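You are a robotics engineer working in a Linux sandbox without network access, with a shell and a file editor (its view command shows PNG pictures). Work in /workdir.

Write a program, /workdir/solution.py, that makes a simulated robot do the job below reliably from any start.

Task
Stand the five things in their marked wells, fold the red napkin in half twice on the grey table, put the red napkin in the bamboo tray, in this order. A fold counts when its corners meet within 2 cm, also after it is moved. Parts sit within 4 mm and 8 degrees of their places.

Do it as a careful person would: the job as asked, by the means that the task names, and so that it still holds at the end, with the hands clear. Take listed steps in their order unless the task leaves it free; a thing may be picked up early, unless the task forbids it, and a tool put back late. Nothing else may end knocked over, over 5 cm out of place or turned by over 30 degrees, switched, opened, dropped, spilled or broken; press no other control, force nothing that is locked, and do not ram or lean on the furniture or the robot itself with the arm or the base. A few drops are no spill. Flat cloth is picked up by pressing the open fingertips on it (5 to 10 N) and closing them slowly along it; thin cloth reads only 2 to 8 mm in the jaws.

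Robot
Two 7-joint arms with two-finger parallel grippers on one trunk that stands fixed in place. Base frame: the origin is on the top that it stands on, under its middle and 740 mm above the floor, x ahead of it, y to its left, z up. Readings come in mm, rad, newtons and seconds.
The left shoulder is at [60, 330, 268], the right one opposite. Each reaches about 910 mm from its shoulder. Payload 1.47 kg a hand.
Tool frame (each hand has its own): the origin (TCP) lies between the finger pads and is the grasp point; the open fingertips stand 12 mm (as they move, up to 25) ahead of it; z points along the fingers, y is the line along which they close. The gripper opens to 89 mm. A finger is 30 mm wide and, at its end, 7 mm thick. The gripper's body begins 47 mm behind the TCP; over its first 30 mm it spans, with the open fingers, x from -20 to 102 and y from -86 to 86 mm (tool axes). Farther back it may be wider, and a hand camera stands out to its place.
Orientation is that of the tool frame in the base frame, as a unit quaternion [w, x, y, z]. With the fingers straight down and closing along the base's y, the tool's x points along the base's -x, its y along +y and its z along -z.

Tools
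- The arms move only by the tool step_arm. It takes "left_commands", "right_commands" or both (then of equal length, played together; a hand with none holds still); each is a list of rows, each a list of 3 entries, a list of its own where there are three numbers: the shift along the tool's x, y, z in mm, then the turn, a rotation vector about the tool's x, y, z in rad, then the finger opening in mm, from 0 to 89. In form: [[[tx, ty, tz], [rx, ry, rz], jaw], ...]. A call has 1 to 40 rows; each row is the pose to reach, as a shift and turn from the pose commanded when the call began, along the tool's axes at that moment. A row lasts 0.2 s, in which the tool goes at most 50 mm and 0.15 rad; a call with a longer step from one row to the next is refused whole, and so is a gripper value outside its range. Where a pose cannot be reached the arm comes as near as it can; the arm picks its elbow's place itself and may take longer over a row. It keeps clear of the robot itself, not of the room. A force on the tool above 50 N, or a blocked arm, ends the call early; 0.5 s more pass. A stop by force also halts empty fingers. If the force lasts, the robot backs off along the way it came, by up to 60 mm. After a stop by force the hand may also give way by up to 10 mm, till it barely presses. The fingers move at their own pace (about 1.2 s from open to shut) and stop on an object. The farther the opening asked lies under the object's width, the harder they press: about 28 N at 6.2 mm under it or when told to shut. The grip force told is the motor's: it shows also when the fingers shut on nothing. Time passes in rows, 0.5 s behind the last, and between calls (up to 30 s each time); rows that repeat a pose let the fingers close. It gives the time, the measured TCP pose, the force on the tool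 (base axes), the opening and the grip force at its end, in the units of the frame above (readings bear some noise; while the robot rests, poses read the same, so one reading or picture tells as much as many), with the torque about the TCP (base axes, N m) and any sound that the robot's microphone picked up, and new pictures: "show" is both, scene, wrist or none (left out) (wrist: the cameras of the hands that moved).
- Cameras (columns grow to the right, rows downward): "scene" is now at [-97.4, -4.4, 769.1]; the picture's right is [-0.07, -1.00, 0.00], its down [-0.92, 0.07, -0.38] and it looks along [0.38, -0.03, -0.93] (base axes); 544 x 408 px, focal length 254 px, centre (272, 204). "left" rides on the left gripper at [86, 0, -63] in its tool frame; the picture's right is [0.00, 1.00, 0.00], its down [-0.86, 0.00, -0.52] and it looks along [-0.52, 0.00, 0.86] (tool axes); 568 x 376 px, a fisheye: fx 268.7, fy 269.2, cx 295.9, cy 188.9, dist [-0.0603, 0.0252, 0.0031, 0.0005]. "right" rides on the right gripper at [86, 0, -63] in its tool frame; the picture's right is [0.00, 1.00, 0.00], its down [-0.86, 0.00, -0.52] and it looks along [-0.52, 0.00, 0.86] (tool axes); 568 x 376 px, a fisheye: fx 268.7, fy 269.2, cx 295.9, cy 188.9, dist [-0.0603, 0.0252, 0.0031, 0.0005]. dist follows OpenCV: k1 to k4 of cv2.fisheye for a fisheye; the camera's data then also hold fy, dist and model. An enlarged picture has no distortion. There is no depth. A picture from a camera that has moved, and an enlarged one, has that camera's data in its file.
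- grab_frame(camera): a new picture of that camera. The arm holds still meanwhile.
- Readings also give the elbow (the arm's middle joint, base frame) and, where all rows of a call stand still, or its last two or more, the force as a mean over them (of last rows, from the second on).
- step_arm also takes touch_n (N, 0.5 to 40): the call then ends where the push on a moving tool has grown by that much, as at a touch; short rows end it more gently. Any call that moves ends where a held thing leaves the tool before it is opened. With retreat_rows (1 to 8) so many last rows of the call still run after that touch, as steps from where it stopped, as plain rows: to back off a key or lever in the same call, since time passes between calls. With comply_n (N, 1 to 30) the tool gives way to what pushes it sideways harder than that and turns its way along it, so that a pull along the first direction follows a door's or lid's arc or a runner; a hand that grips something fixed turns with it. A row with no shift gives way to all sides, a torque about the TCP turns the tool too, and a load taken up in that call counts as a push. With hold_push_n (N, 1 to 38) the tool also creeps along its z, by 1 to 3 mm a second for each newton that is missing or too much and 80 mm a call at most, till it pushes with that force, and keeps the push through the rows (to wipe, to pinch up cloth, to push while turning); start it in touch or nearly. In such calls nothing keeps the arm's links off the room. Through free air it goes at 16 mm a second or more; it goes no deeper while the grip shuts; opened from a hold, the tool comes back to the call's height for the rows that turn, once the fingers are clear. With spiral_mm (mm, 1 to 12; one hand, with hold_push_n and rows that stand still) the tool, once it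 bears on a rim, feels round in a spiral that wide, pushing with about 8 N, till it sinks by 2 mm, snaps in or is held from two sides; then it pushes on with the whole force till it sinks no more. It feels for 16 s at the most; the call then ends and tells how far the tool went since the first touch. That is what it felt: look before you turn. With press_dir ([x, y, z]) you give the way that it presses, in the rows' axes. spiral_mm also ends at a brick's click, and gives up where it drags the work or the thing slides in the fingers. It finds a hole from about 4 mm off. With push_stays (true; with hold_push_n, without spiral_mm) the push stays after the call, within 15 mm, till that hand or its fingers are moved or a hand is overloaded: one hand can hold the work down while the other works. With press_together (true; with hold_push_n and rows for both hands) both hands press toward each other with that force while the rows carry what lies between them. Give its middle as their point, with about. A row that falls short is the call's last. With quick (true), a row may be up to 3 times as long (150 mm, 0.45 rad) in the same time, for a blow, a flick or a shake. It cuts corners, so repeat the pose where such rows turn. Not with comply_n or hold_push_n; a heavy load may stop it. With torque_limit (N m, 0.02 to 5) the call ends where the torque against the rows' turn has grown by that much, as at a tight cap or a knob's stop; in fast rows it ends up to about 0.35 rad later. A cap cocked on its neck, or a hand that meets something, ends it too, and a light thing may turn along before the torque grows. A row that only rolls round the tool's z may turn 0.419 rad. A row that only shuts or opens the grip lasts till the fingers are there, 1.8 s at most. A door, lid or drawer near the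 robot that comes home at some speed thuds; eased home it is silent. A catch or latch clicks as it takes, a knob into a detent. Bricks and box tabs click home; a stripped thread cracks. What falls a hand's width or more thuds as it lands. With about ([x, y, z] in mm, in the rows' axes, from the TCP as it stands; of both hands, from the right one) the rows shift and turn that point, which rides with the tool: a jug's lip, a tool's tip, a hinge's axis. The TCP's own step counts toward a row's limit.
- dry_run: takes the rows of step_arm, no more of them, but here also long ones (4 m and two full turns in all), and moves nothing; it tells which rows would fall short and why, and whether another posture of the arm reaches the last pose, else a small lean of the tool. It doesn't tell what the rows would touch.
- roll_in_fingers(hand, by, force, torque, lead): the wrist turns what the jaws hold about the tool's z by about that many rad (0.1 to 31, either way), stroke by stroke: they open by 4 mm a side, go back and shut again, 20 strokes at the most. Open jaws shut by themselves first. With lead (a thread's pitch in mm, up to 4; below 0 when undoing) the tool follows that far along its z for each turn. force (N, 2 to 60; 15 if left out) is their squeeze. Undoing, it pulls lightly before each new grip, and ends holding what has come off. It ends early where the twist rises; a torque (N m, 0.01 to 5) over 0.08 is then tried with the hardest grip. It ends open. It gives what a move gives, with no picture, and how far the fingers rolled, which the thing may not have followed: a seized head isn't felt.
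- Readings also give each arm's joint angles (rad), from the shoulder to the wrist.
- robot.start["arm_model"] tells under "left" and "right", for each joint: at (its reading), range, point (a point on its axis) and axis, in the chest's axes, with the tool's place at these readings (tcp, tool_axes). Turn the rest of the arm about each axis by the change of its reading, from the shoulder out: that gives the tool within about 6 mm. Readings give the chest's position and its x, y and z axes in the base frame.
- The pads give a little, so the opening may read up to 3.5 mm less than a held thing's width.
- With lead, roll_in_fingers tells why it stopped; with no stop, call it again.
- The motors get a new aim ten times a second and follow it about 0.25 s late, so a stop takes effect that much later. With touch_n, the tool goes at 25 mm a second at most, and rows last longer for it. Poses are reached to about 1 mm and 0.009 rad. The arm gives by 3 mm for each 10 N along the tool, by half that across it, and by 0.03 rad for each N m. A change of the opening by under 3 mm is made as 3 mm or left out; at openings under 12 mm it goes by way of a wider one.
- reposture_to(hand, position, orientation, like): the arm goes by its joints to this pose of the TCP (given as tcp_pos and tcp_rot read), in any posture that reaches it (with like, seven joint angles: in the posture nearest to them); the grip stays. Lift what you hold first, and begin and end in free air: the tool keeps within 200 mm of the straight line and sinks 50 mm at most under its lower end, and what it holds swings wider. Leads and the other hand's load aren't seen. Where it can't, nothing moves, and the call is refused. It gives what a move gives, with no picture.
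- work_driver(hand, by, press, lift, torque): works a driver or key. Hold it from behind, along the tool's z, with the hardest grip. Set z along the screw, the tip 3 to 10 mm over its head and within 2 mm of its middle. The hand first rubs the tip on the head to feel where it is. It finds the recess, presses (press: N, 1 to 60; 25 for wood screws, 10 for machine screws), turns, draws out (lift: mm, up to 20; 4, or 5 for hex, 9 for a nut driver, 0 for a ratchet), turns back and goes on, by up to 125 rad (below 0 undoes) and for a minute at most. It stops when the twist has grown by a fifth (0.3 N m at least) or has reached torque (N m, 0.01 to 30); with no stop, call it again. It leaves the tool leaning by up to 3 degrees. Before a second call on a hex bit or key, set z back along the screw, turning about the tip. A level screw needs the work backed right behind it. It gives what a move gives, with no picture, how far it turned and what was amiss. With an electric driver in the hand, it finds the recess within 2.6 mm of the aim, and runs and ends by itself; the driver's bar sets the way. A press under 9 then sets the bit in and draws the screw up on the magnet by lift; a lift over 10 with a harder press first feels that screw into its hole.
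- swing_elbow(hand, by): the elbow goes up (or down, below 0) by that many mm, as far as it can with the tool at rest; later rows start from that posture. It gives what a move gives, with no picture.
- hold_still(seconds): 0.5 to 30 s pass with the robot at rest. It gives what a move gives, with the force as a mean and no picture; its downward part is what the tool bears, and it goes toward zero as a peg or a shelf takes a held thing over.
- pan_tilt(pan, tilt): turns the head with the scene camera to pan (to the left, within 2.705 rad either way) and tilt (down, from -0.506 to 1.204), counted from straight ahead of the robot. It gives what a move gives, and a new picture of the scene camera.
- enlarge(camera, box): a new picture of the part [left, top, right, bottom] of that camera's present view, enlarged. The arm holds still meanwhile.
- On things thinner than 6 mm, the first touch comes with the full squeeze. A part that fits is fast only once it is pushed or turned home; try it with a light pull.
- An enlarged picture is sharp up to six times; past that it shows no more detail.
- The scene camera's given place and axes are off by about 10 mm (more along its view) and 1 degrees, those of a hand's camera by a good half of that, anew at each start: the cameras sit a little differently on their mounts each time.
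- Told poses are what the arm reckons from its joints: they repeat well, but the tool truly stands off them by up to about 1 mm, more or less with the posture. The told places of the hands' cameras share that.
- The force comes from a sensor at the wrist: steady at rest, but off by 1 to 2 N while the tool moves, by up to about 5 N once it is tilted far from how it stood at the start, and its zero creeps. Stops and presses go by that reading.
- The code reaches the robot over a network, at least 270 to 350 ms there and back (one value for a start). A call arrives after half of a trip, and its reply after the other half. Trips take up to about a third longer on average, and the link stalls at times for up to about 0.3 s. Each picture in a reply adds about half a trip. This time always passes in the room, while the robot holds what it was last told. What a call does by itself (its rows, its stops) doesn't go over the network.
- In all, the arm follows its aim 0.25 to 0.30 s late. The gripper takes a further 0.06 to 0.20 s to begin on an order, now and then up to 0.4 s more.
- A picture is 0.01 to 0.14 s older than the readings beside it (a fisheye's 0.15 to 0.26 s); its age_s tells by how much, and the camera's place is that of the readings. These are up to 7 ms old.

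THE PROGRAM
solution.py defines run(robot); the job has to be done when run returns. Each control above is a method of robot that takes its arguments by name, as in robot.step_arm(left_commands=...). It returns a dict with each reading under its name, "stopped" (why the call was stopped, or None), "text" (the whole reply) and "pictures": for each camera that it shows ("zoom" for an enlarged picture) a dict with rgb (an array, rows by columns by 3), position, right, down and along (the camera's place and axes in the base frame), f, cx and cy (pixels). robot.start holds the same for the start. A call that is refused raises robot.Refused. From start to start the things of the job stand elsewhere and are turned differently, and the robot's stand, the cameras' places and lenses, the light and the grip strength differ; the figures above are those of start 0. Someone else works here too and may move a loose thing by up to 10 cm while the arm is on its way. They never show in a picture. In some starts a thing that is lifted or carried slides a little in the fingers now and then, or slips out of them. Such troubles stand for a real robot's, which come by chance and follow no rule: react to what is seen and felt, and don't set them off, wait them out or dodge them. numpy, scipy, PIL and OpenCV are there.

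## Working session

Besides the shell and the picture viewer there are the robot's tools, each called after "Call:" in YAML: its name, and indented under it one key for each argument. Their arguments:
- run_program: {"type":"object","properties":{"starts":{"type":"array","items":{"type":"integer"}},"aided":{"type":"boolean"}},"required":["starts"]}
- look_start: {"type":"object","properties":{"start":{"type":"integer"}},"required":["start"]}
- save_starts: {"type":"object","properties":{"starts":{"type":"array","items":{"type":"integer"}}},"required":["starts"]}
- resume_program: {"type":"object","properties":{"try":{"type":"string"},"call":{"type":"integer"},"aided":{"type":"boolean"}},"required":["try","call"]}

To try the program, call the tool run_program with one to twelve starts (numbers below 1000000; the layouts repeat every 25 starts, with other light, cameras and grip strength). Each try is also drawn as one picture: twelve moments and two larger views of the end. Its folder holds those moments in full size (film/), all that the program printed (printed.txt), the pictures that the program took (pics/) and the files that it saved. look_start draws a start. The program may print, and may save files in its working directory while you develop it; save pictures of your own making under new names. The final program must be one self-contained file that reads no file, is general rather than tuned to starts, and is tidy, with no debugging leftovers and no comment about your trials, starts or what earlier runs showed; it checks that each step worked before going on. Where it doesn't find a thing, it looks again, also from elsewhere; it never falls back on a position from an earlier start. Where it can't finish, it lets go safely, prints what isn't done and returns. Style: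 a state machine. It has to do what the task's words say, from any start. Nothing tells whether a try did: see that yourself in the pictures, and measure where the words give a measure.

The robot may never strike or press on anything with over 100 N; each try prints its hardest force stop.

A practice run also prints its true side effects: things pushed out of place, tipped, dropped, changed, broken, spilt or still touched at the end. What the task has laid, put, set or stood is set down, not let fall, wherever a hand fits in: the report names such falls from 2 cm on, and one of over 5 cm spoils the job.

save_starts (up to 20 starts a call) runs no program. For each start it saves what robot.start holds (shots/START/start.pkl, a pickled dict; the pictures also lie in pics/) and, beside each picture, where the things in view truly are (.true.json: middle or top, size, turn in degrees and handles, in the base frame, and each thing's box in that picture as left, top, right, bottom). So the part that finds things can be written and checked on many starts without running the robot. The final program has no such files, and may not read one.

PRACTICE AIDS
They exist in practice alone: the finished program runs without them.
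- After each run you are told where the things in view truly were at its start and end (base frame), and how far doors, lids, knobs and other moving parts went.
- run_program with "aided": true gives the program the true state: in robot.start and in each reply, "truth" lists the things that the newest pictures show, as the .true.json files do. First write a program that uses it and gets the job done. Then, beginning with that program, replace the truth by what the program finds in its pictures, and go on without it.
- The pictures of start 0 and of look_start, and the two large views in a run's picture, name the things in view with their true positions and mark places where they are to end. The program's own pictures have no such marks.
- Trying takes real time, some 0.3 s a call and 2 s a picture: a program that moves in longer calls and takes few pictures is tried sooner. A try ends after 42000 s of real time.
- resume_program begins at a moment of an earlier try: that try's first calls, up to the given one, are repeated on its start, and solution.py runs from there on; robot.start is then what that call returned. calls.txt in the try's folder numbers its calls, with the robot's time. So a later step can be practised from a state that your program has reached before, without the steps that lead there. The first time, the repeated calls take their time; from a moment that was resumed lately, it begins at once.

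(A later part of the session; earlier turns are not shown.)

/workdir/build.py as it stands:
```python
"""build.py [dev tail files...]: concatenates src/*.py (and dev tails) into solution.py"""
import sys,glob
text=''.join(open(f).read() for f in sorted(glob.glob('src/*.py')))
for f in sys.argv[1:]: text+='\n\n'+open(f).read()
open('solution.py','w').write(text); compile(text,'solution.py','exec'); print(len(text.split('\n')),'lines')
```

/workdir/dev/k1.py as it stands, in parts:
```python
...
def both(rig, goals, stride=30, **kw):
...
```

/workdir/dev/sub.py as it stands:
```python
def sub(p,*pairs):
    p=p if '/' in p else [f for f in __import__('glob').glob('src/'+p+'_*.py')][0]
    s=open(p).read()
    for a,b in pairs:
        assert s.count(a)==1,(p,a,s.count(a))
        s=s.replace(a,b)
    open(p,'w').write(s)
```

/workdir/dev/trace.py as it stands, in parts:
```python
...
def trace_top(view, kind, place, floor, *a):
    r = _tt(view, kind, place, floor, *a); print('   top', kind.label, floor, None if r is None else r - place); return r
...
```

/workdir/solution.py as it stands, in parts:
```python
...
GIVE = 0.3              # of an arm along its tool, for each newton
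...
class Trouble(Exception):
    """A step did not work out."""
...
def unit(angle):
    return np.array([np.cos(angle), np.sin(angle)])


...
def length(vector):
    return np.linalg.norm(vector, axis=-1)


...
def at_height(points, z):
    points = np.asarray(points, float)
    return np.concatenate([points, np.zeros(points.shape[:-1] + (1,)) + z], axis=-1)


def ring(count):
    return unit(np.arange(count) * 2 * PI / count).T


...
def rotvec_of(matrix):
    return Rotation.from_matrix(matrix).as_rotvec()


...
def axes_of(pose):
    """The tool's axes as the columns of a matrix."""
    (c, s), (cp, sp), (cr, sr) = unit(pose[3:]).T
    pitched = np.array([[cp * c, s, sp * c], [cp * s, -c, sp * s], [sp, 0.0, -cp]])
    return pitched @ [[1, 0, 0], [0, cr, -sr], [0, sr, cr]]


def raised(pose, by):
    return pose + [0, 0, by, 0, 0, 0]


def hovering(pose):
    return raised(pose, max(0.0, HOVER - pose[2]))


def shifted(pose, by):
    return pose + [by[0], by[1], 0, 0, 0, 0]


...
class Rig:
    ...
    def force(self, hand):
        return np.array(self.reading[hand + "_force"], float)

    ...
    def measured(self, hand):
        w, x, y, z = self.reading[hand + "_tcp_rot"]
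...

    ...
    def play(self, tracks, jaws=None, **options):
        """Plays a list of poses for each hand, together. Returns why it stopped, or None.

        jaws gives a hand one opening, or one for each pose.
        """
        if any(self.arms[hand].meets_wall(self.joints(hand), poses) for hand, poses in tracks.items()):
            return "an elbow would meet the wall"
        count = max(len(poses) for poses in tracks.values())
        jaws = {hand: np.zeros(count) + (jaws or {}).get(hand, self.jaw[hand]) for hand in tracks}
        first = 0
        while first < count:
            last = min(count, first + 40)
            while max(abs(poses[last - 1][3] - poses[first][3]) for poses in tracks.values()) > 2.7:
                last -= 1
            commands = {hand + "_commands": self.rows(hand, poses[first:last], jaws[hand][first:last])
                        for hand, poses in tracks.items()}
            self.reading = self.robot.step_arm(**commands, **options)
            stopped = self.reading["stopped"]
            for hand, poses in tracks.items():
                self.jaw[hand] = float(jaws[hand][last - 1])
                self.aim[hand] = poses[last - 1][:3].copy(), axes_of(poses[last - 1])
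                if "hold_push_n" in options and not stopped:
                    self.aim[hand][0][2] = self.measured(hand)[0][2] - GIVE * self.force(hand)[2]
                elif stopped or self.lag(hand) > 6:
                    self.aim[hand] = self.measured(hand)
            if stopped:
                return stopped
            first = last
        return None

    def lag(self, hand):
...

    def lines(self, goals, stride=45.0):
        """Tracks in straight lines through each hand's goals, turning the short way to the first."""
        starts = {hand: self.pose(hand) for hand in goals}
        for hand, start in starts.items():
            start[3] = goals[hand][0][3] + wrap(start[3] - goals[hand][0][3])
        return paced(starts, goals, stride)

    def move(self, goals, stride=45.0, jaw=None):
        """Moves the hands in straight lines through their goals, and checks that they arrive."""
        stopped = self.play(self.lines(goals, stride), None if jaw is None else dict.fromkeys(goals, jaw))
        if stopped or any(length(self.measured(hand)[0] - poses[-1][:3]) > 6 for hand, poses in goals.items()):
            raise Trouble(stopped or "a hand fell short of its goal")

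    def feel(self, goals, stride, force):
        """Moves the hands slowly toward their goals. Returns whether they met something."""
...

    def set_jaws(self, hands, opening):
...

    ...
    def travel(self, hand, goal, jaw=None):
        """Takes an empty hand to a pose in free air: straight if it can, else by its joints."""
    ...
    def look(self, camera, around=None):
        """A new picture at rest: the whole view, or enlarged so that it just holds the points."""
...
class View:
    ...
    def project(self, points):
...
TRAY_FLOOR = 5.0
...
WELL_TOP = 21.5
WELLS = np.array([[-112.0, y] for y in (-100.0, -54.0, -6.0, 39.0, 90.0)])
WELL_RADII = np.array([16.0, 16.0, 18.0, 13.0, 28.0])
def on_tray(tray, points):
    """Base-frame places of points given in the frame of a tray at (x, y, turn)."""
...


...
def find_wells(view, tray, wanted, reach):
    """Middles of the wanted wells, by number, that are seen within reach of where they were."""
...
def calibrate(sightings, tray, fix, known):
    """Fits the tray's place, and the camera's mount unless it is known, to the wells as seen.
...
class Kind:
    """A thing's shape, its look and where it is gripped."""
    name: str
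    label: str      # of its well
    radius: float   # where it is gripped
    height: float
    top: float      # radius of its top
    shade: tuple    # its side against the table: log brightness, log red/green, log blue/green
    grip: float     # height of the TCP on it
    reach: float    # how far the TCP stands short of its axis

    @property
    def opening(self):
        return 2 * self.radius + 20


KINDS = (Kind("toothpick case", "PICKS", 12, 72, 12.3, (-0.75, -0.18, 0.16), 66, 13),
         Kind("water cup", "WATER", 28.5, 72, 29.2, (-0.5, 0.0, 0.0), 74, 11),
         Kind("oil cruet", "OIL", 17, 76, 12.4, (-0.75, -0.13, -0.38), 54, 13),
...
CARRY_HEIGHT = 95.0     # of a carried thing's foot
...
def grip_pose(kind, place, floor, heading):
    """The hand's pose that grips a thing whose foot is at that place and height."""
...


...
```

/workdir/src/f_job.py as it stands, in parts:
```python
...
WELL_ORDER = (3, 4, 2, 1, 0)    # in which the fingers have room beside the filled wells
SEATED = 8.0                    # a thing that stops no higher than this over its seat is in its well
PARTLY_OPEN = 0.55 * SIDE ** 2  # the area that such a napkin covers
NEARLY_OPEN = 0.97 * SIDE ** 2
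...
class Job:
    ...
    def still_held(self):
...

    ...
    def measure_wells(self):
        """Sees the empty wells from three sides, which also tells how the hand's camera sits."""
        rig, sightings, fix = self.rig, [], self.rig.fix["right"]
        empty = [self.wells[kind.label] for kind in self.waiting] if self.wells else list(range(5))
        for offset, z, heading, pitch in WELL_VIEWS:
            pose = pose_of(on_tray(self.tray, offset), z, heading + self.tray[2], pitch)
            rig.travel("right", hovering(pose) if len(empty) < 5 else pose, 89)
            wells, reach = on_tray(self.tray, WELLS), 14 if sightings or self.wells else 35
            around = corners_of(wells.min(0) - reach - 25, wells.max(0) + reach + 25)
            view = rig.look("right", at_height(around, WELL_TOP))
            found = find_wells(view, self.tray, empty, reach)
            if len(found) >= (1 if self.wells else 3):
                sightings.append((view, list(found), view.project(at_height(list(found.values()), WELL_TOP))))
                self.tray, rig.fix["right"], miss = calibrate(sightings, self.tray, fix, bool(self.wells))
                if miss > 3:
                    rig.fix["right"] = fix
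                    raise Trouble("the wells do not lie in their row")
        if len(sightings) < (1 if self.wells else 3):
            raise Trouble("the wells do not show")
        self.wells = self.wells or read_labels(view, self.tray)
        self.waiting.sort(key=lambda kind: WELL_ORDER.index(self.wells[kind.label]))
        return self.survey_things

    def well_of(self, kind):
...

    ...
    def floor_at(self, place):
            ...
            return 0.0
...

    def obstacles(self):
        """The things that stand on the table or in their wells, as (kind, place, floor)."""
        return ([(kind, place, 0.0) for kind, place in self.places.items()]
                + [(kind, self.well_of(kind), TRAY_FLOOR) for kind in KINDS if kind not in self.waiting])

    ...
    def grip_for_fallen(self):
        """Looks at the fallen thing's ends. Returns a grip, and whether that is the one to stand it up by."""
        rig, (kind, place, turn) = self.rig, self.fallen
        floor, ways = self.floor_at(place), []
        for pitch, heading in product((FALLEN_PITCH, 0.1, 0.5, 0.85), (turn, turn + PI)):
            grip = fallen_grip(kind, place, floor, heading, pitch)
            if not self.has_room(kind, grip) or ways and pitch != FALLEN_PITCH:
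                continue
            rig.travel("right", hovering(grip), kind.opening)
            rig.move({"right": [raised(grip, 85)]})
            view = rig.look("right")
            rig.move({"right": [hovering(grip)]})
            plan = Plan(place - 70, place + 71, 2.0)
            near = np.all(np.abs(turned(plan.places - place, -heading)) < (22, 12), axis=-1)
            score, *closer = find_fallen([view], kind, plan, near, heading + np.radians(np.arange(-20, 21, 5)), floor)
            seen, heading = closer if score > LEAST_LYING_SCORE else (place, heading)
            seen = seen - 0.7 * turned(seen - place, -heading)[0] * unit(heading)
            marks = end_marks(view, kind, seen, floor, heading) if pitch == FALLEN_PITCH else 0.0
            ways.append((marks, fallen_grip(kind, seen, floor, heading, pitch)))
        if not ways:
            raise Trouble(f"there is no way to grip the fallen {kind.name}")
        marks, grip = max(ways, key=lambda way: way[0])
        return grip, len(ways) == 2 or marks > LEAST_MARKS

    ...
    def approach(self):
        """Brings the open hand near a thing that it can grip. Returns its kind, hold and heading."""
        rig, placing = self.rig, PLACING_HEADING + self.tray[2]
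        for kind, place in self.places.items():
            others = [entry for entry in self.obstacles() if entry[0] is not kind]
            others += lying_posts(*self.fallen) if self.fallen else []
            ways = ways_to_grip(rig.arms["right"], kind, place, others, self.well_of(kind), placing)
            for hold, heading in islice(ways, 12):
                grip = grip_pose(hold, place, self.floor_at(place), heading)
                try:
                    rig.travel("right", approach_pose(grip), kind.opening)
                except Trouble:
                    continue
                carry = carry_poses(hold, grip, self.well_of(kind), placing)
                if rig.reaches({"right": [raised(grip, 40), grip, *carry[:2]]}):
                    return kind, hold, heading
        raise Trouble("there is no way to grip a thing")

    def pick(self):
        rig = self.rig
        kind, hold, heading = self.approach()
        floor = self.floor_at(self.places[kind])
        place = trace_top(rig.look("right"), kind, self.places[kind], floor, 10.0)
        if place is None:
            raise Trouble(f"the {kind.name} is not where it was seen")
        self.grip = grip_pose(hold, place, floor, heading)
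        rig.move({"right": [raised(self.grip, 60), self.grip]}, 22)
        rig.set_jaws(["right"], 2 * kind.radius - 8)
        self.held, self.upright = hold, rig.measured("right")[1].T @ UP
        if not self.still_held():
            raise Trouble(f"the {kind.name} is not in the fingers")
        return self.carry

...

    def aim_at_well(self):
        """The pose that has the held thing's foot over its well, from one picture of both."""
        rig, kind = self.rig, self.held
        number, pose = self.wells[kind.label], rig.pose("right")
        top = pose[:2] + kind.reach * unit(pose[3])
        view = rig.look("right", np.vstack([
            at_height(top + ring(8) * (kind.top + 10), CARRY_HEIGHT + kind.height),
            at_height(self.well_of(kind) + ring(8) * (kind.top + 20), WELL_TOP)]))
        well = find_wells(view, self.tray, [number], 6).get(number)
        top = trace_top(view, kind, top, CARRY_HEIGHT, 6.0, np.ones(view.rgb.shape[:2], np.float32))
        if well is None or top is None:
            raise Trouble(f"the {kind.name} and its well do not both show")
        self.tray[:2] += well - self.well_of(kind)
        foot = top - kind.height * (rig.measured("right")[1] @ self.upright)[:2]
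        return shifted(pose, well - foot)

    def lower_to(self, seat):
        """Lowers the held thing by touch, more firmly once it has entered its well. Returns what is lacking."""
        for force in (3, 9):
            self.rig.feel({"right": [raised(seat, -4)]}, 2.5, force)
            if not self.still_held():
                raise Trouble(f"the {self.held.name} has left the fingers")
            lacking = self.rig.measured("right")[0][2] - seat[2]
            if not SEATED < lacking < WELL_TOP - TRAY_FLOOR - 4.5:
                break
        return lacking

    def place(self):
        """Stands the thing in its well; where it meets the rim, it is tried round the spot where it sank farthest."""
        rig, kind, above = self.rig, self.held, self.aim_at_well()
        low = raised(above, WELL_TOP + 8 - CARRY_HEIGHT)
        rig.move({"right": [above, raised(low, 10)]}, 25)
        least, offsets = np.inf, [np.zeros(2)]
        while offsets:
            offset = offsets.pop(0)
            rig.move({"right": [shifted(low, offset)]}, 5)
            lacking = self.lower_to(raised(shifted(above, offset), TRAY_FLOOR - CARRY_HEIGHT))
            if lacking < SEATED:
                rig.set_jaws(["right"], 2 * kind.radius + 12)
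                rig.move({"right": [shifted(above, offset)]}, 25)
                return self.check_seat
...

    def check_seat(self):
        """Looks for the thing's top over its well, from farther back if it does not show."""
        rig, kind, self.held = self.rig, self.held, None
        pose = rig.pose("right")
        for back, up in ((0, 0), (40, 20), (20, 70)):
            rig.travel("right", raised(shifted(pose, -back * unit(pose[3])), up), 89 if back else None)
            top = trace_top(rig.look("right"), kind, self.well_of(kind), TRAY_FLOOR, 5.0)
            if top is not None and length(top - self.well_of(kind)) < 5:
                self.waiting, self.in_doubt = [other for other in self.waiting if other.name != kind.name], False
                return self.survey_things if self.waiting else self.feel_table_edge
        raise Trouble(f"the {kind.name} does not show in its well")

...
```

```bash
cd /workdir; sed -n '/^3[0-9] /,/^40 /p' runs/066_start89/calls.log | cut -c1-330 | head -20; echo; sed -n '/^68 /,/^76 /p' runs/066_start89/calls.log | cut -c1-330; echo; grep -h -B1 "out of reach" runs/06[2456]_*/calls.log | cut -c1-330 | head -30; grep -h -B1 "held thing left" runs/06[456]_*/calls.log | cut -c1-260 | grep step_arm
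```

```text
30 step_arm {'right_commands': 22} real 215 t=63.8 |r [222.1, 195.9, 161.1] F[-0.1, 0.2, 0.1] gap 23.6 gf 21.6 None
31 hold_still {'seconds': 0.5} real 223 t=65.2  None
32 enlarge {'camera': 'right', 'box': [237, 169, 348, 321]} real 228
33 step_arm {'right_commands': 6} real 241 t=67.8 |r [191.5, 244.8, 105.4] F[-0.1, 0.0, -0.2] gap 23.6 gf 21.2 None
34 step_arm {'right_commands': 2} real 248 t=69.1 |r [192.9, 245.7, 102.0] F[-0.7, -1.7, 11.9] gap 23.6 gf 21.3 None
35 step_arm {'right_commands': 2} real 258 t=70.4 |r [192.2, 244.3, 154.3] F[0.2, -0.1, -0.1] gap 23.6 gf 21.7 None
36 step_arm {'right_commands': 33, 'touch_n': 3} real 275 t=75.4 |r [192.1, 245.2, 102.2] F[0.0, 0.2, 0.1] gap 23.6 gf 21.3 stopped in row 20 (right hand): the force on the tool changed by as much as was asked; the commanded pose now lies on the row's line, as far along as the tool got
      > stopped in row 20 (right hand): the force on the tool changed by as much as was asked; the commanded pose now lies on the row's line, as far along as the tool got
37 step_arm {'right_commands': 1} real 281 t=76.9 |r [192.1, 245.1, 102.1] F[-0.1, 0.2, 0.3] gap 37.6 gf 0.0 None
38 step_arm {'left_commands': 3, 'right_commands': 3} real 288 t=79.2 |l [362.8, 640.4, 263.3] F[-0.1, 0.1, -0.2] gap 88.9 gf 0.0 |r [192.0, 244.2, 169.6] F[0.0, 0.1, 0.2] gap 37.6 gf 0.1 None
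39 step_arm {'right_commands': 9} real 299 t=82.0 |r [323.1, 98.7, 314.9] F[0.1, -0.2, 0.0] gap 88.9 gf 0.0 None
40 hold_still {'seconds': 0.5} real 302 t=83.4  None

68 grab_frame {'camera': 'right'} real 487
69 reposture_to {'hand': 'right', 'position': [230.97122461652768, 265.9018966252282, 169.96439846740344]} real 538 t=145.6 |r [231.0, 265.3, 170.0] F[-0.1, 0.1, 0.0] gap 88.9 gf 0.0 None
70 step_arm {'right_commands': 1} real 545 t=147.3 |r [231.3, 265.9, 169.9] F[0.1, 0.2, -0.3] gap 44.1 gf 0.0 None
71 step_arm {'right_commands': 1} real 551 t=148.6 |r [230.5, 266.0, 136.4] F[0.2, 0.2, -0.3] gap 44.1 gf 0.0 None
72 hold_still {'seconds': 0.5} real 555 t=149.9  None
73 grab_frame {'camera': 'right'} real 559
74 step_arm {'right_commands': 1} real 564 t=151.7 |r [231.3, 265.6, 169.6] F[0.1, 0.0, -0.3] gap 44.1 gf 0.1 None
75 step_arm {'right_commands': 20} real 582 t=156.3 |r [199.2, 265.7, 169.8] F[0.1, 0.3, -0.2] gap 44.1 gf 0.0 None
      > right hand out of reach, approached as far as the arm can: row 15 (row 15: the arm would meet the other arm; short by 1.0 mm and 0.07 rad)
76 step_arm {'right_commands': 1} real 586 t=158.2 |r [199.4, 265.8, 169.9] F[0.2, 0.4, -0.2] gap 58.1 gf 0.1 None

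187 step_arm {'left_commands': 16, 'right_commands': 16} real 1144 t=333.3 |l [225.8, -210.8, 303.1] F[0.0, 0.0, -0.4] gap 1.9 gf 13.3 |r [426.5, -201.9, 297.1] F[0.4, -0.3, 0.0] gap 1.9 gf 27.5 None
      > left hand out of reach, approached as far as the arm can: row 4 (row 4: the arm would meet the other arm; short by 10.0 mm and 0.035 rad)
--
213 step_arm {'left_commands': 4, 'right_commands': 4} real 1811 t=452.7 |l [264.1, -243.3, 28.6] F[0.1, -0.6, 0.1] gap 2.4 gf 8.7 |r [420.9, -244.4, 28.6] F[0.6, -0.4, 0.4] gap 2.0 gf 16.5 None
      > left hand out of reach, approached as far as the arm can: row 4 (row 4: the arm would meet the other arm; short by 4.0 mm and 0.0 rad)
--
329 step_arm {'left_commands': 16, 'right_commands': 16} real 3487 t=727.7 |l [292.0, -7.0, 117.0] F[1.9, 0.3, 0.1] gap 4.4 gf 20.9 |r [426.8, 9.1, 100.9] F[-2.0, 0.3, 0.8] gap 2.1 gf 21.2 None
      > left hand out of reach, approached as far as the arm can: row 13 (row 13: the arm would meet the other arm; short by 22.0 mm and 0.017 rad)
--
505 step_arm {'left_commands': 6, 'right_commands': 6} real 6552 t=1173.8 |l [276.8, -240.4, 36.4] F[0.7, -0.5, 0.6] gap 3.2 gf 5.4 |r [427.4, -245.4, 38.0] F[-0.7, 0.9, 0.9] gap 2.3 gf 8.0 None
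      > left hand out of reach, approached as far as the arm can: row 2 (row 2: the arm would meet the other arm; short by 2.0 mm and 0.07 rad)
--
374 step_arm {'left_commands': 9, 'right_commands': 9} real 2794 t=733.3 |l [160.6, -141.3, 35.9] F[0.8, -0.3, 0.5] gap 25.8 gf 0.1 |r [455.2, -166.0, 46.3] F[-0.4, 0.3, 0.0] gap 25.8 gf 0.1 None
      > left hand out of reach, approached as far as the arm can: row 1 (row 1: the arm would meet the other arm; short by 26.0 mm and 0.0 rad)
--
288 step_arm {'left_commands': 9, 'right_commands': 9} real 2926 t=626.7 |l [158.4, -139.9, 34.3] F[0.5, -0.1, 0.2] gap 25.9 gf 0.0 |r [455.9, -166.1, 46.7] F[-1.5, 0.8, -0.7] gap 25.9 gf 0.1 None
      > left hand out of reach, approached as far as the arm can: row 1 (row 1: the arm would meet the other arm; short by 29.0 mm and 0.0 rad)
--
371 step_arm {'left_commands': 9, 'right_commands': 9} real 4181 t=833.7 |l [158.2, -140.9, 35.5] F[0.2, -0.3, 0.2] gap 25.9 gf 0.0 |r [456.5, -166.9, 48.4] F[-0.8, 1.0, -0.5] gap 25.9 gf 0.0 None
      > left hand out of reach, approached as far as the arm can: row 1 (row 1: the arm would meet the other arm; short by 27.0 mm and 0.0 rad)
--
75 step_arm {'right_commands': 20} real 582 t=156.3 |r [199.2, 265.7, 169.8] F[0.1, 0.3, -0.2] gap 44.1 gf 0.0 None
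      > right hand out of reach, approached as far as the arm can: row 15 (row 15: the arm would meet the other arm; short by 1.0 mm and 0.07 rad)
--
114 step_arm {'right_commands': 20} real 875 t=235.0 |r [201.5, 266.4, 170.7] F[0.6, 0.2, -0.5] gap 44.5 gf 0.2 None
      > right hand out of reach, approached as far as the arm can: row 14 (row 14: the arm would meet the other arm; short by 1.0 mm and 0.052 rad)
--
153 step_arm {'right_commands': 20} real 1217 t=315.0 |r [199.4, 265.8, 170.3] F[0.1, 0.2, -0.4] gap 44.1 gf 0.0 None
      > right hand out of reach, approached as far as the arm can: row 15 (row 15: the arm would meet the other arm; short by 1.0 mm and 0.07 rad)
--
83 step_arm {'right_commands': 1} real 445 t=155.2 |r [260.1, -277.8, 54.3] F[0.0, 0.0, 0.2] gap 33.7 gf 26.9 None
84 step_arm {'right_commands': 17} real 453 t=157.4 |r [281.6, -193.1, 149.3] F[0.3, 0.2, -0.4] gap 25.8 gf 0.2 stopped in row 6 (right hand): the held thing left the tool; the commanded pose is now the measured one
113 step_arm {'right_commands': 1} real 602 t=207.0 |r [425.1, -435.6, 57.7] F[0.1, 0.1, 0.8] gap 29.6 gf 21.7 None
114 step_arm {'right_commands': 23} real 609 t=208.7 |r [425.6, -393.8, 153.1] F[-0.1, -0.2, 1.0] gap 21.8 gf 0.1 stopped in row 5 (right hand): the held thing left the tool; the commanded pose is now the measured one
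29 step_arm {'right_commands': 1} real 151 t=59.2 |r [236.9, -197.2, 65.9] F[-0.1, 0.8, -1.1] gap 23.5 gf 27.5 None
30 step_arm {'right_commands': 18} real 157 t=60.8 |r [248.1, -177.4, 160.7] F[0.2, 0.7, -0.8] gap 15.6 gf 0.1 stopped in row 4 (right hand): the held thing left the tool; the commanded pose is now the measured one
430 step_arm {'right_commands': 12, 'hold_push_n': 5} real 5230 t=982.1 |r [274.8, -34.5, 16.4] F[-0.2, -1.0, 6.2] gap 84.8 gf 2.6 None
431 step_arm {'right_commands': 7} real 5238 t=983.5 |r [273.5, -36.9, 62.8] F[-0.5, -0.6, -0.6] gap 84.0 gf 0.0 stopped in row 3 (right hand): the held thing left the tool; the commanded pose is now the measured one
208 step_arm {'right_commands': 1} real 1254 t=367.8 |r [427.5, -149.5, 58.3] F[0.1, -0.4, 0.2] gap 29.1 gf 21.7 None
209 step_arm {'right_commands': 16} real 1263 t=369.7 |r [432.8, -91.5, 153.4] F[0.5, -0.6, -0.2] gap 21.7 gf 0.2 stopped in row 6 (right hand): the held thing left the tool; the commanded pose is now the measured one
257 step_arm {'right_commands': 1} real 1547 t=456.3 |r [388.5, -204.5, 30.4] F[0.4, -0.2, -0.1] gap 30.1 gf 21.9 None
258 step_arm {'right_commands': 27} real 1574 t=461.6 |r [367.4, -318.7, 169.8] F[0.3, -0.2, -0.3] gap 22.3 gf 0.0 stopped in row 23 (right hand): the held thing left the tool; the commanded pose is now the measured one
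137 step_arm {'right_commands': 1} real 825 t=258.1 |r [390.0, -287.9, 58.1] F[-0.3, 0.2, 0.2] gap 29.4 gf 21.7 None
138 step_arm {'right_commands': 18} real 833 t=260.2 |r [393.1, -175.1, 152.9] F[-0.1, 0.0, 0.0] gap 22.0 gf 0.1 stopped in row 7 (right hand): the held thing left the tool; the commanded pose is now the measured one
170 step_arm {'left_commands': 5, 'right_commands': 5} real 1260 t=308.3 |l [347.5, 78.9, 32.5] F[-0.2, 0.2, -0.1] gap 43.5 gf 0.0 |r [432.6, -54.0, 33.3] F[0.3, -0.4, -0.2] gap 43.5 gf 0.1 None
171 step_arm {'left_commands': 21, 'right_commands': 21, 'hold_push_n': 6.0} real 1545 t=324.7 |l [353.5, 70.6, 26.2] F[0.1, 0.2, 1.4] gap 4.1 gf 0.1 |r [429.6, -45.6, 26.5] F[0.3, -0.6, 0.5] gap 4.3 gf 0.1 stopped in row 19 (right hand): the held thing left t
```

```bash
cd /workdir; cp -r src src_v8; cat > /tmp/e1.py <<'EOF'
import sys; sys.path.insert(0,'dev')
from sub import sub
sub('a',
('''            stopped = self.reading["stopped"]
''','''            stopped, short = self.reading["stopped"], "out of reach" in self.reading["text"]
'''),
('''                elif stopped or self.lag(hand) > 6:
                    self.aim[hand] = self.measured(hand)
            if stopped:
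                return stopped
''','''                elif stopped or short or self.lag(hand) > 6 + GIVE * length(self.force(hand)):
                    self.aim[hand] = self.measured(hand)
            if stopped or short and last < count:
                return stopped or "a hand fell short of its goal"
'''),
('''    def lines(self, goals, stride=45.0):
''','''    def is_at(self, hand, pose):
        place, axes = self.measured(hand)
        return length(place - pose[:3]) < 6 and length(rotvec_of(axes.T @ axes_of(pose))) < 0.15

    def lines(self, goals, stride=45.0):
'''),
('''        if stopped or any(length(self.measured(hand)[0] - poses[-1][:3]) > 6 for hand, poses in goals.items()):
''','''        if stopped or not all(self.is_at(hand, poses[-1]) for hand, poses in goals.items()):
'''),
('''        if poses is None or self.play({hand: poses}, None if jaw is None else {hand: jaw}) \\
                or length(self.measured(hand)[0] - goal[:3]) > 6:
''','''        if poses is None or self.play({hand: poses}, None if jaw is None else {hand: jaw}) \\
                or not self.is_at(hand, goal):
'''))
sub('c',
('''    reach: float    # how far the TCP stands short of its axis
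''','''    reach: float    # how far the TCP stands short of its axis
    slack: float = 8.0      # it is in its well if it stops no higher than this over its seat
    bottom: float = 0.0     # radius of its bottom, where that shows from above
'''),
('''(-0.5, 0.0, 0.0), 74, 11),''','''(-0.5, 0.0, 0.0), 74, 11, slack=4.0, bottom=26.0),'''))
sub('f',
('''SEATED = 8.0                    # a thing that stops no higher than this over its seat is in its well
''',''),
('''            if len(found) >= (1 if self.wells else 3):
                sightings.append((view, list(found), view.project(at_height(list(found.values()), WELL_TOP))))
                self.tray, rig.fix["right"], miss = calibrate(sightings, self.tray, fix, bool(self.wells))
                if miss > 3:
                    rig.fix["right"] = fix
                    raise Trouble("the wells do not lie in their row")
        if len(sightings) < (1 if self.wells else 3):
            raise Trouble("the wells do not show")
''','''            if len(found) >= (1 if self.wells else 3):
                sighting = view, list(found), view.project(at_height(list(found.values()), WELL_TOP))
                *fit, miss = calibrate([*sightings, sighting], self.tray, fix, bool(self.wells))
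                if miss < 3:
                    sightings.append(sighting)
                    self.tray, rig.fix["right"] = fit
        if len(sightings) < 3 and not self.wells:
            rig.fix["right"] = fix
            raise Trouble("the wells do not show in their row")
'''),
('''    def obstacles(self):
''','''    def footing(self, kind):
        """The height at which a thing stands; that may be in a well."""
        sunk = (length(on_tray(self.tray, WELLS) - self.places[kind]) < 12) & (WELL_RADII > kind.radius - 1)
        return TRAY_FLOOR if sunk.any() else self.floor_at(self.places[kind])

    def obstacles(self):
'''),
('''            rig.travel("right", hovering(grip), kind.opening)
            rig.move({"right": [raised(grip, 85)]})
            view = rig.look("right")
''','''            try:
                rig.travel("right", hovering(grip), kind.opening)
                rig.move({"right": [raised(grip, 85)]})
            except Trouble:
                continue
            view = rig.look("right")
'''),
('''grip_pose(hold, place, self.floor_at(place), heading)''','''grip_pose(hold, place, self.footing(kind), heading)'''),
('''        floor = self.floor_at(self.places[kind])
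        place = trace_top''','''        floor = self.footing(kind)
        place = trace_top'''),
)
s=open('src/f_job.py').read()
a=s.index('    def aim_at_well(self):'); b=s.index('    def check_seat(self):')
s=s[:a]+'''    def aim_at_well(self):
        """The pose that has the held thing's foot over its well, from one picture of both.

        The picture tells how far ahead of the TCP the foot is; sideways the fingers centre it.
        """
        rig, kind = self.rig, self.held
        number, pose = self.wells[kind.label], rig.pose("right")
        ahead = unit(pose[3])
        view = rig.look("right", np.vstack([
            at_height(pose[:2] + kind.reach * ahead + ring(8) * (kind.top + 10), CARRY_HEIGHT + kind.height),
            at_height(self.well_of(kind) + ring(8) * (kind.top + 20), WELL_TOP)]))
        whole = np.ones(view.rgb.shape[:2], np.float32)
        well = find_wells(view, self.tray, [number], 6).get(number)
        top = trace_top(view, kind, pose[:2] + kind.reach * ahead, CARRY_HEIGHT, 6.0, whole)
        if well is None or top is None:
            raise Trouble(f"the {kind.name} and its well do not both show")
        self.tray[:2] += well - self.well_of(kind)
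        tcp, axes = rig.measured("right")
        foot = top - kind.height * (axes @ self.upright)[:2]
        if kind.bottom:
            seen = trace_top(view, replace(kind, top=kind.bottom, height=2.0), top, CARRY_HEIGHT, 14.0, whole)
            foot = foot if seen is None else seen
        if length(foot - top) > 5:
            raise Trouble(f"the {kind.name} hangs askew in the fingers")
        return shifted(pose, well - tcp[:2] - ((foot - tcp[:2]) @ ahead) * ahead)

    def place(self):
        """Lowers the thing into its well by touch; where it meets the rim, it is tried a little to each side."""
        rig, kind, above = self.rig, self.held, self.aim_at_well()
        seat, depth = raised(above, TRAY_FLOOR - CARRY_HEIGHT), WELL_TOP - TRAY_FLOOR
        rig.move({"right": [above, raised(seat, depth + 32)]}, 25)
        for offset in ((0, 0), *(2.0 * unit(above[3] + np.radians([180, 0, 120, 240, 60, 300])).T)):
            over = shifted(seat, offset)
            rig.move({"right": [raised(over, rig.pose("right")[2] - seat[2])]}, 5)
            rig.feel({"right": [raised(over, -4)]}, 2.5, 3)
            if not self.still_held():
                raise Trouble(f"the {kind.name} has left the fingers")
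            lacking = rig.measured("right")[0][2] - seat[2]
            if lacking < kind.slack:
                rig.set_jaws(["right"], 2 * kind.radius + 12)
                rig.move({"right": [shifted(above, offset)]}, 25)
                return self.check_seat
            rig.move({"right": [raised(over, lacking + depth + 3)]}, 10)
            if lacking > depth + kind.slack:
                raise Trouble(f"the {kind.name} has slid in the fingers")
        raise Trouble(f"the {kind.name} does not go into its well")

'''+s[b:]
open('src/f_job.py','w').write(s)
EOF
python3 /tmp/e1.py && python3 build.py && awk 'length>120' solution.py; cat dev/trace.py dev/lim.py; cat dev/spy.py | head -80
```

```text
2161 lines
# dev: traces states and key functions
def _wrap_state(name):
    f = getattr(Job, name)
    def g(self, *a):
        self.rig.tag = name; print('STATE', name, self.rig.reading['clock'], 'call', self.rig.robot.n)
        return f(self, *a)
    g.__name__ = name; setattr(Job, name, g)
for _n in 'recover locate_tray measure_wells survey_things pick carry place check_seat feel_table_edge survey_napkin spread fold_once slide_out fold_again turn_round stow check_tray lay_down stand_up iron'.split():
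    if hasattr(Job, _n): _wrap_state(_n)
_outl = Job.napkin_outlines
def _outl2(self, *a):
    o = _outl(self, *a); t = self.rig.robot.true('red napkin')
    if t:
        c = np.array(t['own_corners']); print('   TRUE', c.astype(int).tolist(), t['lies_open'], 'top', t['top_z'], 'max', length(c[:, None] - c).max().round())
    sq, stray = square_of(o[len(o) // 2]); print('   square', sq.round().astype(int).tolist(), 'sides', length(sq - np.roll(sq, 1, 0)).round(), 'stray', round(stray, 1), 'area', round(area_of(o[len(o) // 2]) / SIDE ** 2, 2), 'front', self.front)
    self.rig.robot.nap = t
    return o
Job.napkin_outlines = _outl2
_hold = take_hold
def take_hold(rig, plan):
    t = getattr(rig.robot, 'nap', None); pinches = plan.pinches
    c = np.array(t['own_corners']) if isinstance(t, dict) else np.zeros((1, 3))
    print('   pinch', 'edge' if plan.course.way == PI else 'half' if plan.course.lean else 'y', {h: (p[:2].round().tolist(), float(round(p[3], 1)), 'corner', int(length(c[:, :2] - p[:2]).argmin()), round(length(c[:, :2] - p[:2]).min())) for h, p in pinches.items()})
    try: _hold(rig, plan)
    finally: print('   pinched', [rig.gap(h) for h in pinches])
_scoop = scoop_up
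def scoop_up(rig, *a):
    try: return _scoop(rig, *a)
    finally: print('   scooped', [rig.gap(h) for h in HANDS])
_feel = Rig.feel
def _feel2(self, goals, *a):
    r = _feel(self, goals, *a)
    print('   feel', r, [(self.measured(h)[0].round(1).tolist(), float(round(self.measured(h)[0][2] - goals[h][-1][2], 1)), self.force(h).tolist()) for h in goals]); return r
Rig.feel = _feel2
_tt = trace_top
def trace_top(view, kind, place, floor, *a):
    r = _tt(view, kind, place, floor, *a); print('   top', kind.label, floor, None if r is None else r - place); return r
_ea = edges_at
def edges_at(o, c):
    r = _ea(o, c); print('   edges', c, r); return r
def main(robot):
    job = Job(robot)
    if 'VARY' in globals(): VARY(robot)
    if robot.start['clock'] > 5:
        job.rig.fix['right'] = FIX; job.waiting = []; job.tray = np.array([300.5, TRAY_Y, 0.]); job.wells = {'x': 0}
        job.locate_tray = RESUME(job) if 'RESUME' in globals() else job.locate_tray
    job.run()
run = dev_run(main)
MOST_TROUBLES=7; MOST_SPREADS=11
CAP=140*60
_lg=Logged.__getattr__
def _capped(s,name):
    if time.time()-s.t0>CAP: raise RuntimeError('WALL CAP')
    return _lg(s,name)
Logged.__getattr__=_capped
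# dev: extra pictures around the face grip and the releases
def snap(rig, tag, hands=('left',), jaw=True):
    old = getattr(rig, 'tag', '')
    for hand in hands:
        rig.tag = tag
        if jaw:
            r = rig.robot.enlarge(camera=hand, box=[110, 90, 480, 340]); v = r['pictures']['zoom']
            VIEWS.append(dict(picture=dict(v, rgb=cv2.imencode('.png', np.asarray(v['rgb'], np.uint8))[1]), n=rig.robot.n, tag=tag))
        else: rig.look(hand)
    rig.tag = old; t = rig.robot.true('red napkin')
    if t: c = np.array(t['own_corners']); print('   SNAP', tag, c.astype(int).tolist(), 'max', length(c[:, None] - c).max().round(), [rig.gap(h) for h in HANDS])
_play = Rig.play
def _play2(self, tracks, jaws=None, **o):
    if jaws and len(tracks) == 2 and np.ndim(jaws['left']) and len(jaws['left']) == 14 and jaws['left'][0] > 70: snap(self, 'before', HANDS)
    return _play(self, tracks, jaws, **o)
Rig.play = _play2
_scoop2 = scoop_up
def scoop_up(rig, *a):
    try: return _scoop2(rig, *a)
    finally: snap(rig, 'scooped', HANDS)
_letgo = let_go
def let_go(rig, *a):
    snap(rig, 'down'); _letgo(rig, *a); snap(rig, 'laid', jaw=False)
_woc = work_on_cloth
def work_on_cloth(rig, start, end, openings, force):
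    r = _woc(rig, start, end, openings, force)
    if rig.tag == 'iron': print('   pressed', rig.measured('right')[0].round(1), rig.force('right'), r)
    return r
_irn = ironings
def ironings(corner, middle):
    print('   iron?', corner.round(), round(trust_at(corner, JOB[0].tips), 2)); return _irn(corner, middle)
JOB = []
_ji = Job.__init__
def _ji2(self, robot): _ji(self, robot); JOB.append(self)
Job.__init__ = _ji2
```

```bash
cd /workdir; cat > /tmp/p.py <<'EOF'
import re,numpy as np
np.set_printoptions(precision=1,suppress=True)
ring=lambda n:np.c_[np.cos(np.arange(n)*2*np.pi/n),np.sin(np.arange(n)*2*np.pi/n)]
off=np.vstack([[0,0],2*ring(6),4.2*ring(10)])
for f,k in (('065_start78','PICKS'),('065_start79','PICKS'),('060_start41','PEPPER'),('064_start61','OIL'),('062_start51','PEPPER')):
    L=open(f'runs/{f}/log.txt').read()
    m=re.search(r'top '+k+r' 95.0 (.*)\n((?:   feel.*\n)*)',L)
    F=np.array([eval(x)[0] for x in re.findall(r'feel \w+ \[\((\[.*?\], [\d.-]+),',m[2])])
    print(f,(F[:,:2]-F[0,:2]-off[:len(F)]).round(1).tolist())
EOF
python3 /tmp/p.py; grep -A14 "enlarge" runs/065_start78/calls.log | grep -A14 -m1 "t=6[0-9]\.\|t=7[0-9]\." | grep -v "^   " | cut -c1-170 | head -30
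```

```text
065_start78 [[0.0, 0.0], [-0.2, 0.2], [-0.0, -0.6], [-0.4, -0.1], [-0.5, 0.1], [-0.6, -0.5], [0.7, -0.1], [-0.6, -0.4], [-0.3, -0.4], [0.0, -0.3], [-0.5, 0.0], [-0.3, -0.4], [0.1, 0.3], [0.8, -0.5], [-0.7, -0.1], [0.1, -0.5], [-0.3, -0.4]]
065_start79 [[0.0, 0.0], [0.6, -0.2], [0.3, -0.2], [-0.1, -0.2], [1.2, -0.7], [-0.1, -0.2], [-0.1, -0.1], [0.5, -0.6], [0.7, -0.5], [0.7, -0.2], [0.1, -0.2], [-0.3, -0.2], [1.0, -0.5], [0.7, -0.2], [0.2, -0.0], [1.0, -0.6], [-1.1, -0.7]]
060_start41 [[0.0, 0.0], [0.0, 0.2], [0.5, 0.7], [-0.4, 0.2], [0.1, 0.1], [-0.4, 0.6], [0.1, 0.6]]
064_start61 [[0.0, 0.0], [0.5, 1.0], [0.1, -0.3], [0.4, 0.4], [-0.3, -0.4], [-0.2, 0.6], [0.7, 0.5]]
062_start51 [[0.0, 0.0], [-1.9, 0.4], [-1.1, -0.1], [-0.7, 0.1], [-1.6, -0.1], [-0.3, 0.3], [-1.7, -0.2]]
33 step_arm {'right_commands': 6} real 185 t=65.6 |r [193.9, 346.4, 105.6] F[0.1, 0.1, -0.9] gap 23.6 gf 21.9 None
34 step_arm {'right_commands': 2} real 189 t=66.9 |r [194.3, 346.4, 95.3] F[0.6, 0.3, -0.5] gap 23.6 gf 22.1 None
35 step_arm {'right_commands': 12, 'touch_n': 3} real 197 t=68.8 |r [194.3, 346.4, 90.1] F[-0.1, 0.1, 0.1] gap 23.6 gf 21.6 stopped in row 5 (right hand): the force on th
36 step_arm {'right_commands': 1} real 200 t=69.9 |r [194.4, 346.3, 95.3] F[0.3, -0.1, -0.9] gap 23.6 gf 22.0 None
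37 step_arm {'right_commands': 1} real 203 t=71.0 |r [196.3, 346.4, 94.9] F[-0.3, -0.1, -0.8] gap 23.6 gf 21.9 None
38 step_arm {'right_commands': 12, 'touch_n': 3} real 211 t=73.0 |r [196.1, 346.6, 90.1] F[0.1, 0.0, -0.2] gap 23.6 gf 21.6 stopped in row 5 (right hand): the force on th
39 step_arm {'right_commands': 1} real 215 t=74.1 |r [195.8, 345.1, 94.6] F[0.1, -0.1, -0.6] gap 23.6 gf 21.8 None
40 step_arm {'right_commands': 1} real 219 t=75.2 |r [194.4, 347.4, 96.0] F[0.0, -0.2, -1.0] gap 23.6 gf 21.7 None
41 step_arm {'right_commands': 12, 'touch_n': 3} real 226 t=77.0 |r [195.3, 347.5, 89.8] F[0.1, -0.2, -0.3] gap 23.6 gf 21.7 stopped in row 5 (right hand): the force on t
42 step_arm {'right_commands': 1} real 230 t=78.1 |r [195.0, 346.9, 95.5] F[0.1, -0.4, -0.4] gap 23.6 gf 22.0 None
43 step_arm {'right_commands': 1} real 235 t=79.4 |r [192.6, 347.9, 96.1] F[0.5, 0.4, -1.0] gap 23.6 gf 21.8 None
--
```

```bash
cd /workdir; cat > /tmp/e2.py <<'EOF'
import sys; sys.path.insert(0,'dev')
from sub import sub
sub('f',
('''        rig.move({"right": [above, raised(seat, depth + 32)]}, 25)
        for offset in ((0, 0), *(2.0 * unit(above[3] + np.radians([180, 0, 120, 240, 60, 300])).T)):
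            over = shifted(seat, offset)
            rig.move({"right": [raised(over, rig.pose("right")[2] - seat[2])]}, 5)
            rig.feel({"right": [raised(over, -4)]}, 2.5, 3)
''','''        way, clear = above, depth + 32
        for offset in ((0, 0), *(2.0 * unit(above[3] + np.radians([180, 0, 120, 240, 60, 300])).T)):
            goal = shifted(seat, offset)
            rig.move({"right": [way, raised(goal, clear), raised(goal, clear)]}, 20)
            rig.feel({"right": [raised(goal, -4)]}, 2.5, 3)
'''),
('''            rig.move({"right": [raised(over, lacking + depth + 3)]}, 10)
            if lacking > depth + kind.slack:
                raise Trouble(f"the {kind.name} has slid in the fingers")
''','''            if lacking > depth + kind.slack:
                raise Trouble(f"the {kind.name} has slid in the fingers")
            clear = lacking + depth + 3
            way = raised(goal, clear)
'''))
EOF
python3 /tmp/e2.py && python3 build.py; cat dev/t76.py; python3 dev/t76.py 064 065 066
```

```text
2162 lines
import glob,re,sys,numpy as np
L2=lambda v:np.linalg.norm(v,axis=-1)
T=lambda l:np.array(eval(l[l.index('[['):l.index(']]')+2]),float)
for f in sorted(sum([glob.glob(f'runs/{r}*/log.txt') for r in sys.argv[1:]],[])):
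    L=open(f).read().split('\n'); out=''; st=''
    for i,l in enumerate(L):
        if l.startswith('STATE') and 'survey' not in l: st=l.split()[1]
        if l.startswith('   square'): sq=T(l)
        if l.startswith('   pinch half'):
            d=[sq[2]-sq[0],sq[3]-sq[1]]; P=eval(l[14:]); u=np.array(P['left'][0])-P['right'][0]; u/=L2(u); n=np.array([u[1],-u[0]])
            a=max(d,key=lambda v:abs(v@(n-u))); b=min(d,key=lambda v:abs(v@(n-u)))
            out=f'pred {(L2(a)-L2(b))/2**.5:5.1f}'; first=True
        if l.startswith('   TRUE') and out:
            c=T(l)
            if st=='fold_once' and first:
                first=False; h=c[np.argsort(c[:,0])]; out+=f' | tail {(h[1]-h[0]).astype(int)} head {(h[3]-h[2]).astype(int)}'
            elif st in('fold_again','turn_round','stow','check_tray'): out+=f' {st[:4]} {L2(c[:,None]-c).max():.0f}'
        if l.startswith('   SNAP') and ('scooped' in l or 'down' in l) and st=='fold_again': out+=' g'+l.split('[')[-1].split(',')[0]
    if out: print(f[5:17].replace('_start',' ').strip('/l'),out)
064 59 pred   4.0 | tail [25  2  0] head [5 1 2]
064 60 pred   6.7 | tail [12  5  2] head [6 3 0] g3.2 g2.3 fold 14 turn 15
064 61 pred   6.0 | tail [ 11 -14  -1] head [ 2  0 -6]
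064 62 pred  -2.0 | tail [ 1  0 -4] head [1 1 0] g2.4 g2.7 fold 11 turn 11 chec 11
064 63 pred  -3.1 | tail [ 1  1 -7] head [ 7  1 -7] g2.4 g2.7 fold 18 turn 17 stow 18 stow 19 stow 22 chec 24
064 64 pred   0.4 | tail [10  5 10] head [17 23  1] g3.2 g2.9 fold 32 turn 32 chec 33
064 65 pred   5.5 | tail [13 10 -2] head [  8  -3 -15]
064 67 pred   5.2 | tail [ 6 -1  5] head [10  2  0] g1.9 g1.9 fold 15 turn 14 chec 13
064 68 pred  10.5 | tail [7 5 1] head [3 5 1] g2.4 g1.9 fold 10 turn 9 chec 9
064 69 pred  -0.8 | tail [5 1 0] head [29  6  6] g3.2 g2.7 fold 29 turn 28 chec 26
064 70 pred   5.5 | tail [5 6 1] head [10  0  1] g1.9 g1.9 fold 14 turn 16 chec 15
065 71 pred  -3.5 | tail [ 21 -18   0] head [2 4 1] g2.0 g2.0 fold 319
065 72 pred  -3.5 | tail [5 0 0] head [2 5 2] g1.9 g2.4 fold 11 turn 10 chec 10
065 73 pred   4.0 | tail [2 1 1] head [ 3 -3  3] g2.7 g2.4 fold 12 turn 14 chec 16
065 74 pred -12.0 | tail [ 3  1 -3] head [12 -1 -8] g2.4 g2.9 fold 13 turn 13 chec 15
065 76 pred  -7.0 | tail [ 6 -4 -1] head [12 -1  0] g2.8 g2.8 fold 27 turn 28 chec 13
065 77 pred   2.5 | tail [5 6 0] head [11  0  0] g2.0 g2.0 fold 16 turn 17 stow 23 stow 21 stow 33 chec 80 chec 80 chec 80
065 78 pred  -4.5 | tail [ 3 -1 -3] head [ 4 -2  0] g2.5 g2.5 fold 14 turn 13 stow 15 stow 22
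065 79 pred   3.0 | tail [ 1 -1  1] head [10  2  0] g3.2 g1.9 fold 12 turn 12 chec 12
065 80 pred  -1.2 | tail [2 2 0] head [4 4 3] g1.9 g2.5 fold 17 turn 16 chec 16
065 81 pred   2.0 | tail [8 8 0] head [11  1  0] g1.9 g1.9 fold 18 turn 22 chec 25
065 82 pred   5.0 | tail [8 5 3] head [0 0 1] g2.0 g2.0 fold 322 g2.0 g2.0 fold 6 turn 5 stow 16 stow 17 chec 104 chec 104 chec 104
066 83 pred  10.1 | tail [10  0 10] head [4 6 1] g2.4 g2.9 fold 12 turn 12 chec 12
066 84 pred  -0.0 | tail [5 9 0] head [1 4 0] g2.2 g3.3 fold 13 turn 11 chec 12
066 85 pred   1.5 | tail [1 1 2] head [4 2 1] g2.0 g2.3 fold 8 turn 12 chec 12
066 87 pred  -4.5 | tail [0 3 0] head [ 2 -3  0] g2.5 g2.8 fold 11 turn 11 chec 14
066 88 pred   0.5 | tail [ 1 -1  1] head [9 1 0] g3.1 g2.4 fold 18 turn 18 chec 19
066 90 pred  -8.5 | tail [ 8 -2 -1] head [11 -1  0] g11.2 g11.2 fold 311 g1.8 g1.8 fold 25 turn 25 chec 26
066 91 pred  -1.0 | tail [ 2 -3 -1] head [ 2 -3 -1] g2.4 g2.8 fold 11 turn 11 chec 11
066 92 pred  -4.0 | tail [ 2 -3 -1] head [ 3  2 -6] g2.5 g2.5 fold 25 turn 26 chec 17
066 93 pred   3.0 | tail [ 0 -1  0] head [8 5 0] g2.8 g2.4 fold 12 turn 19 chec 13
```

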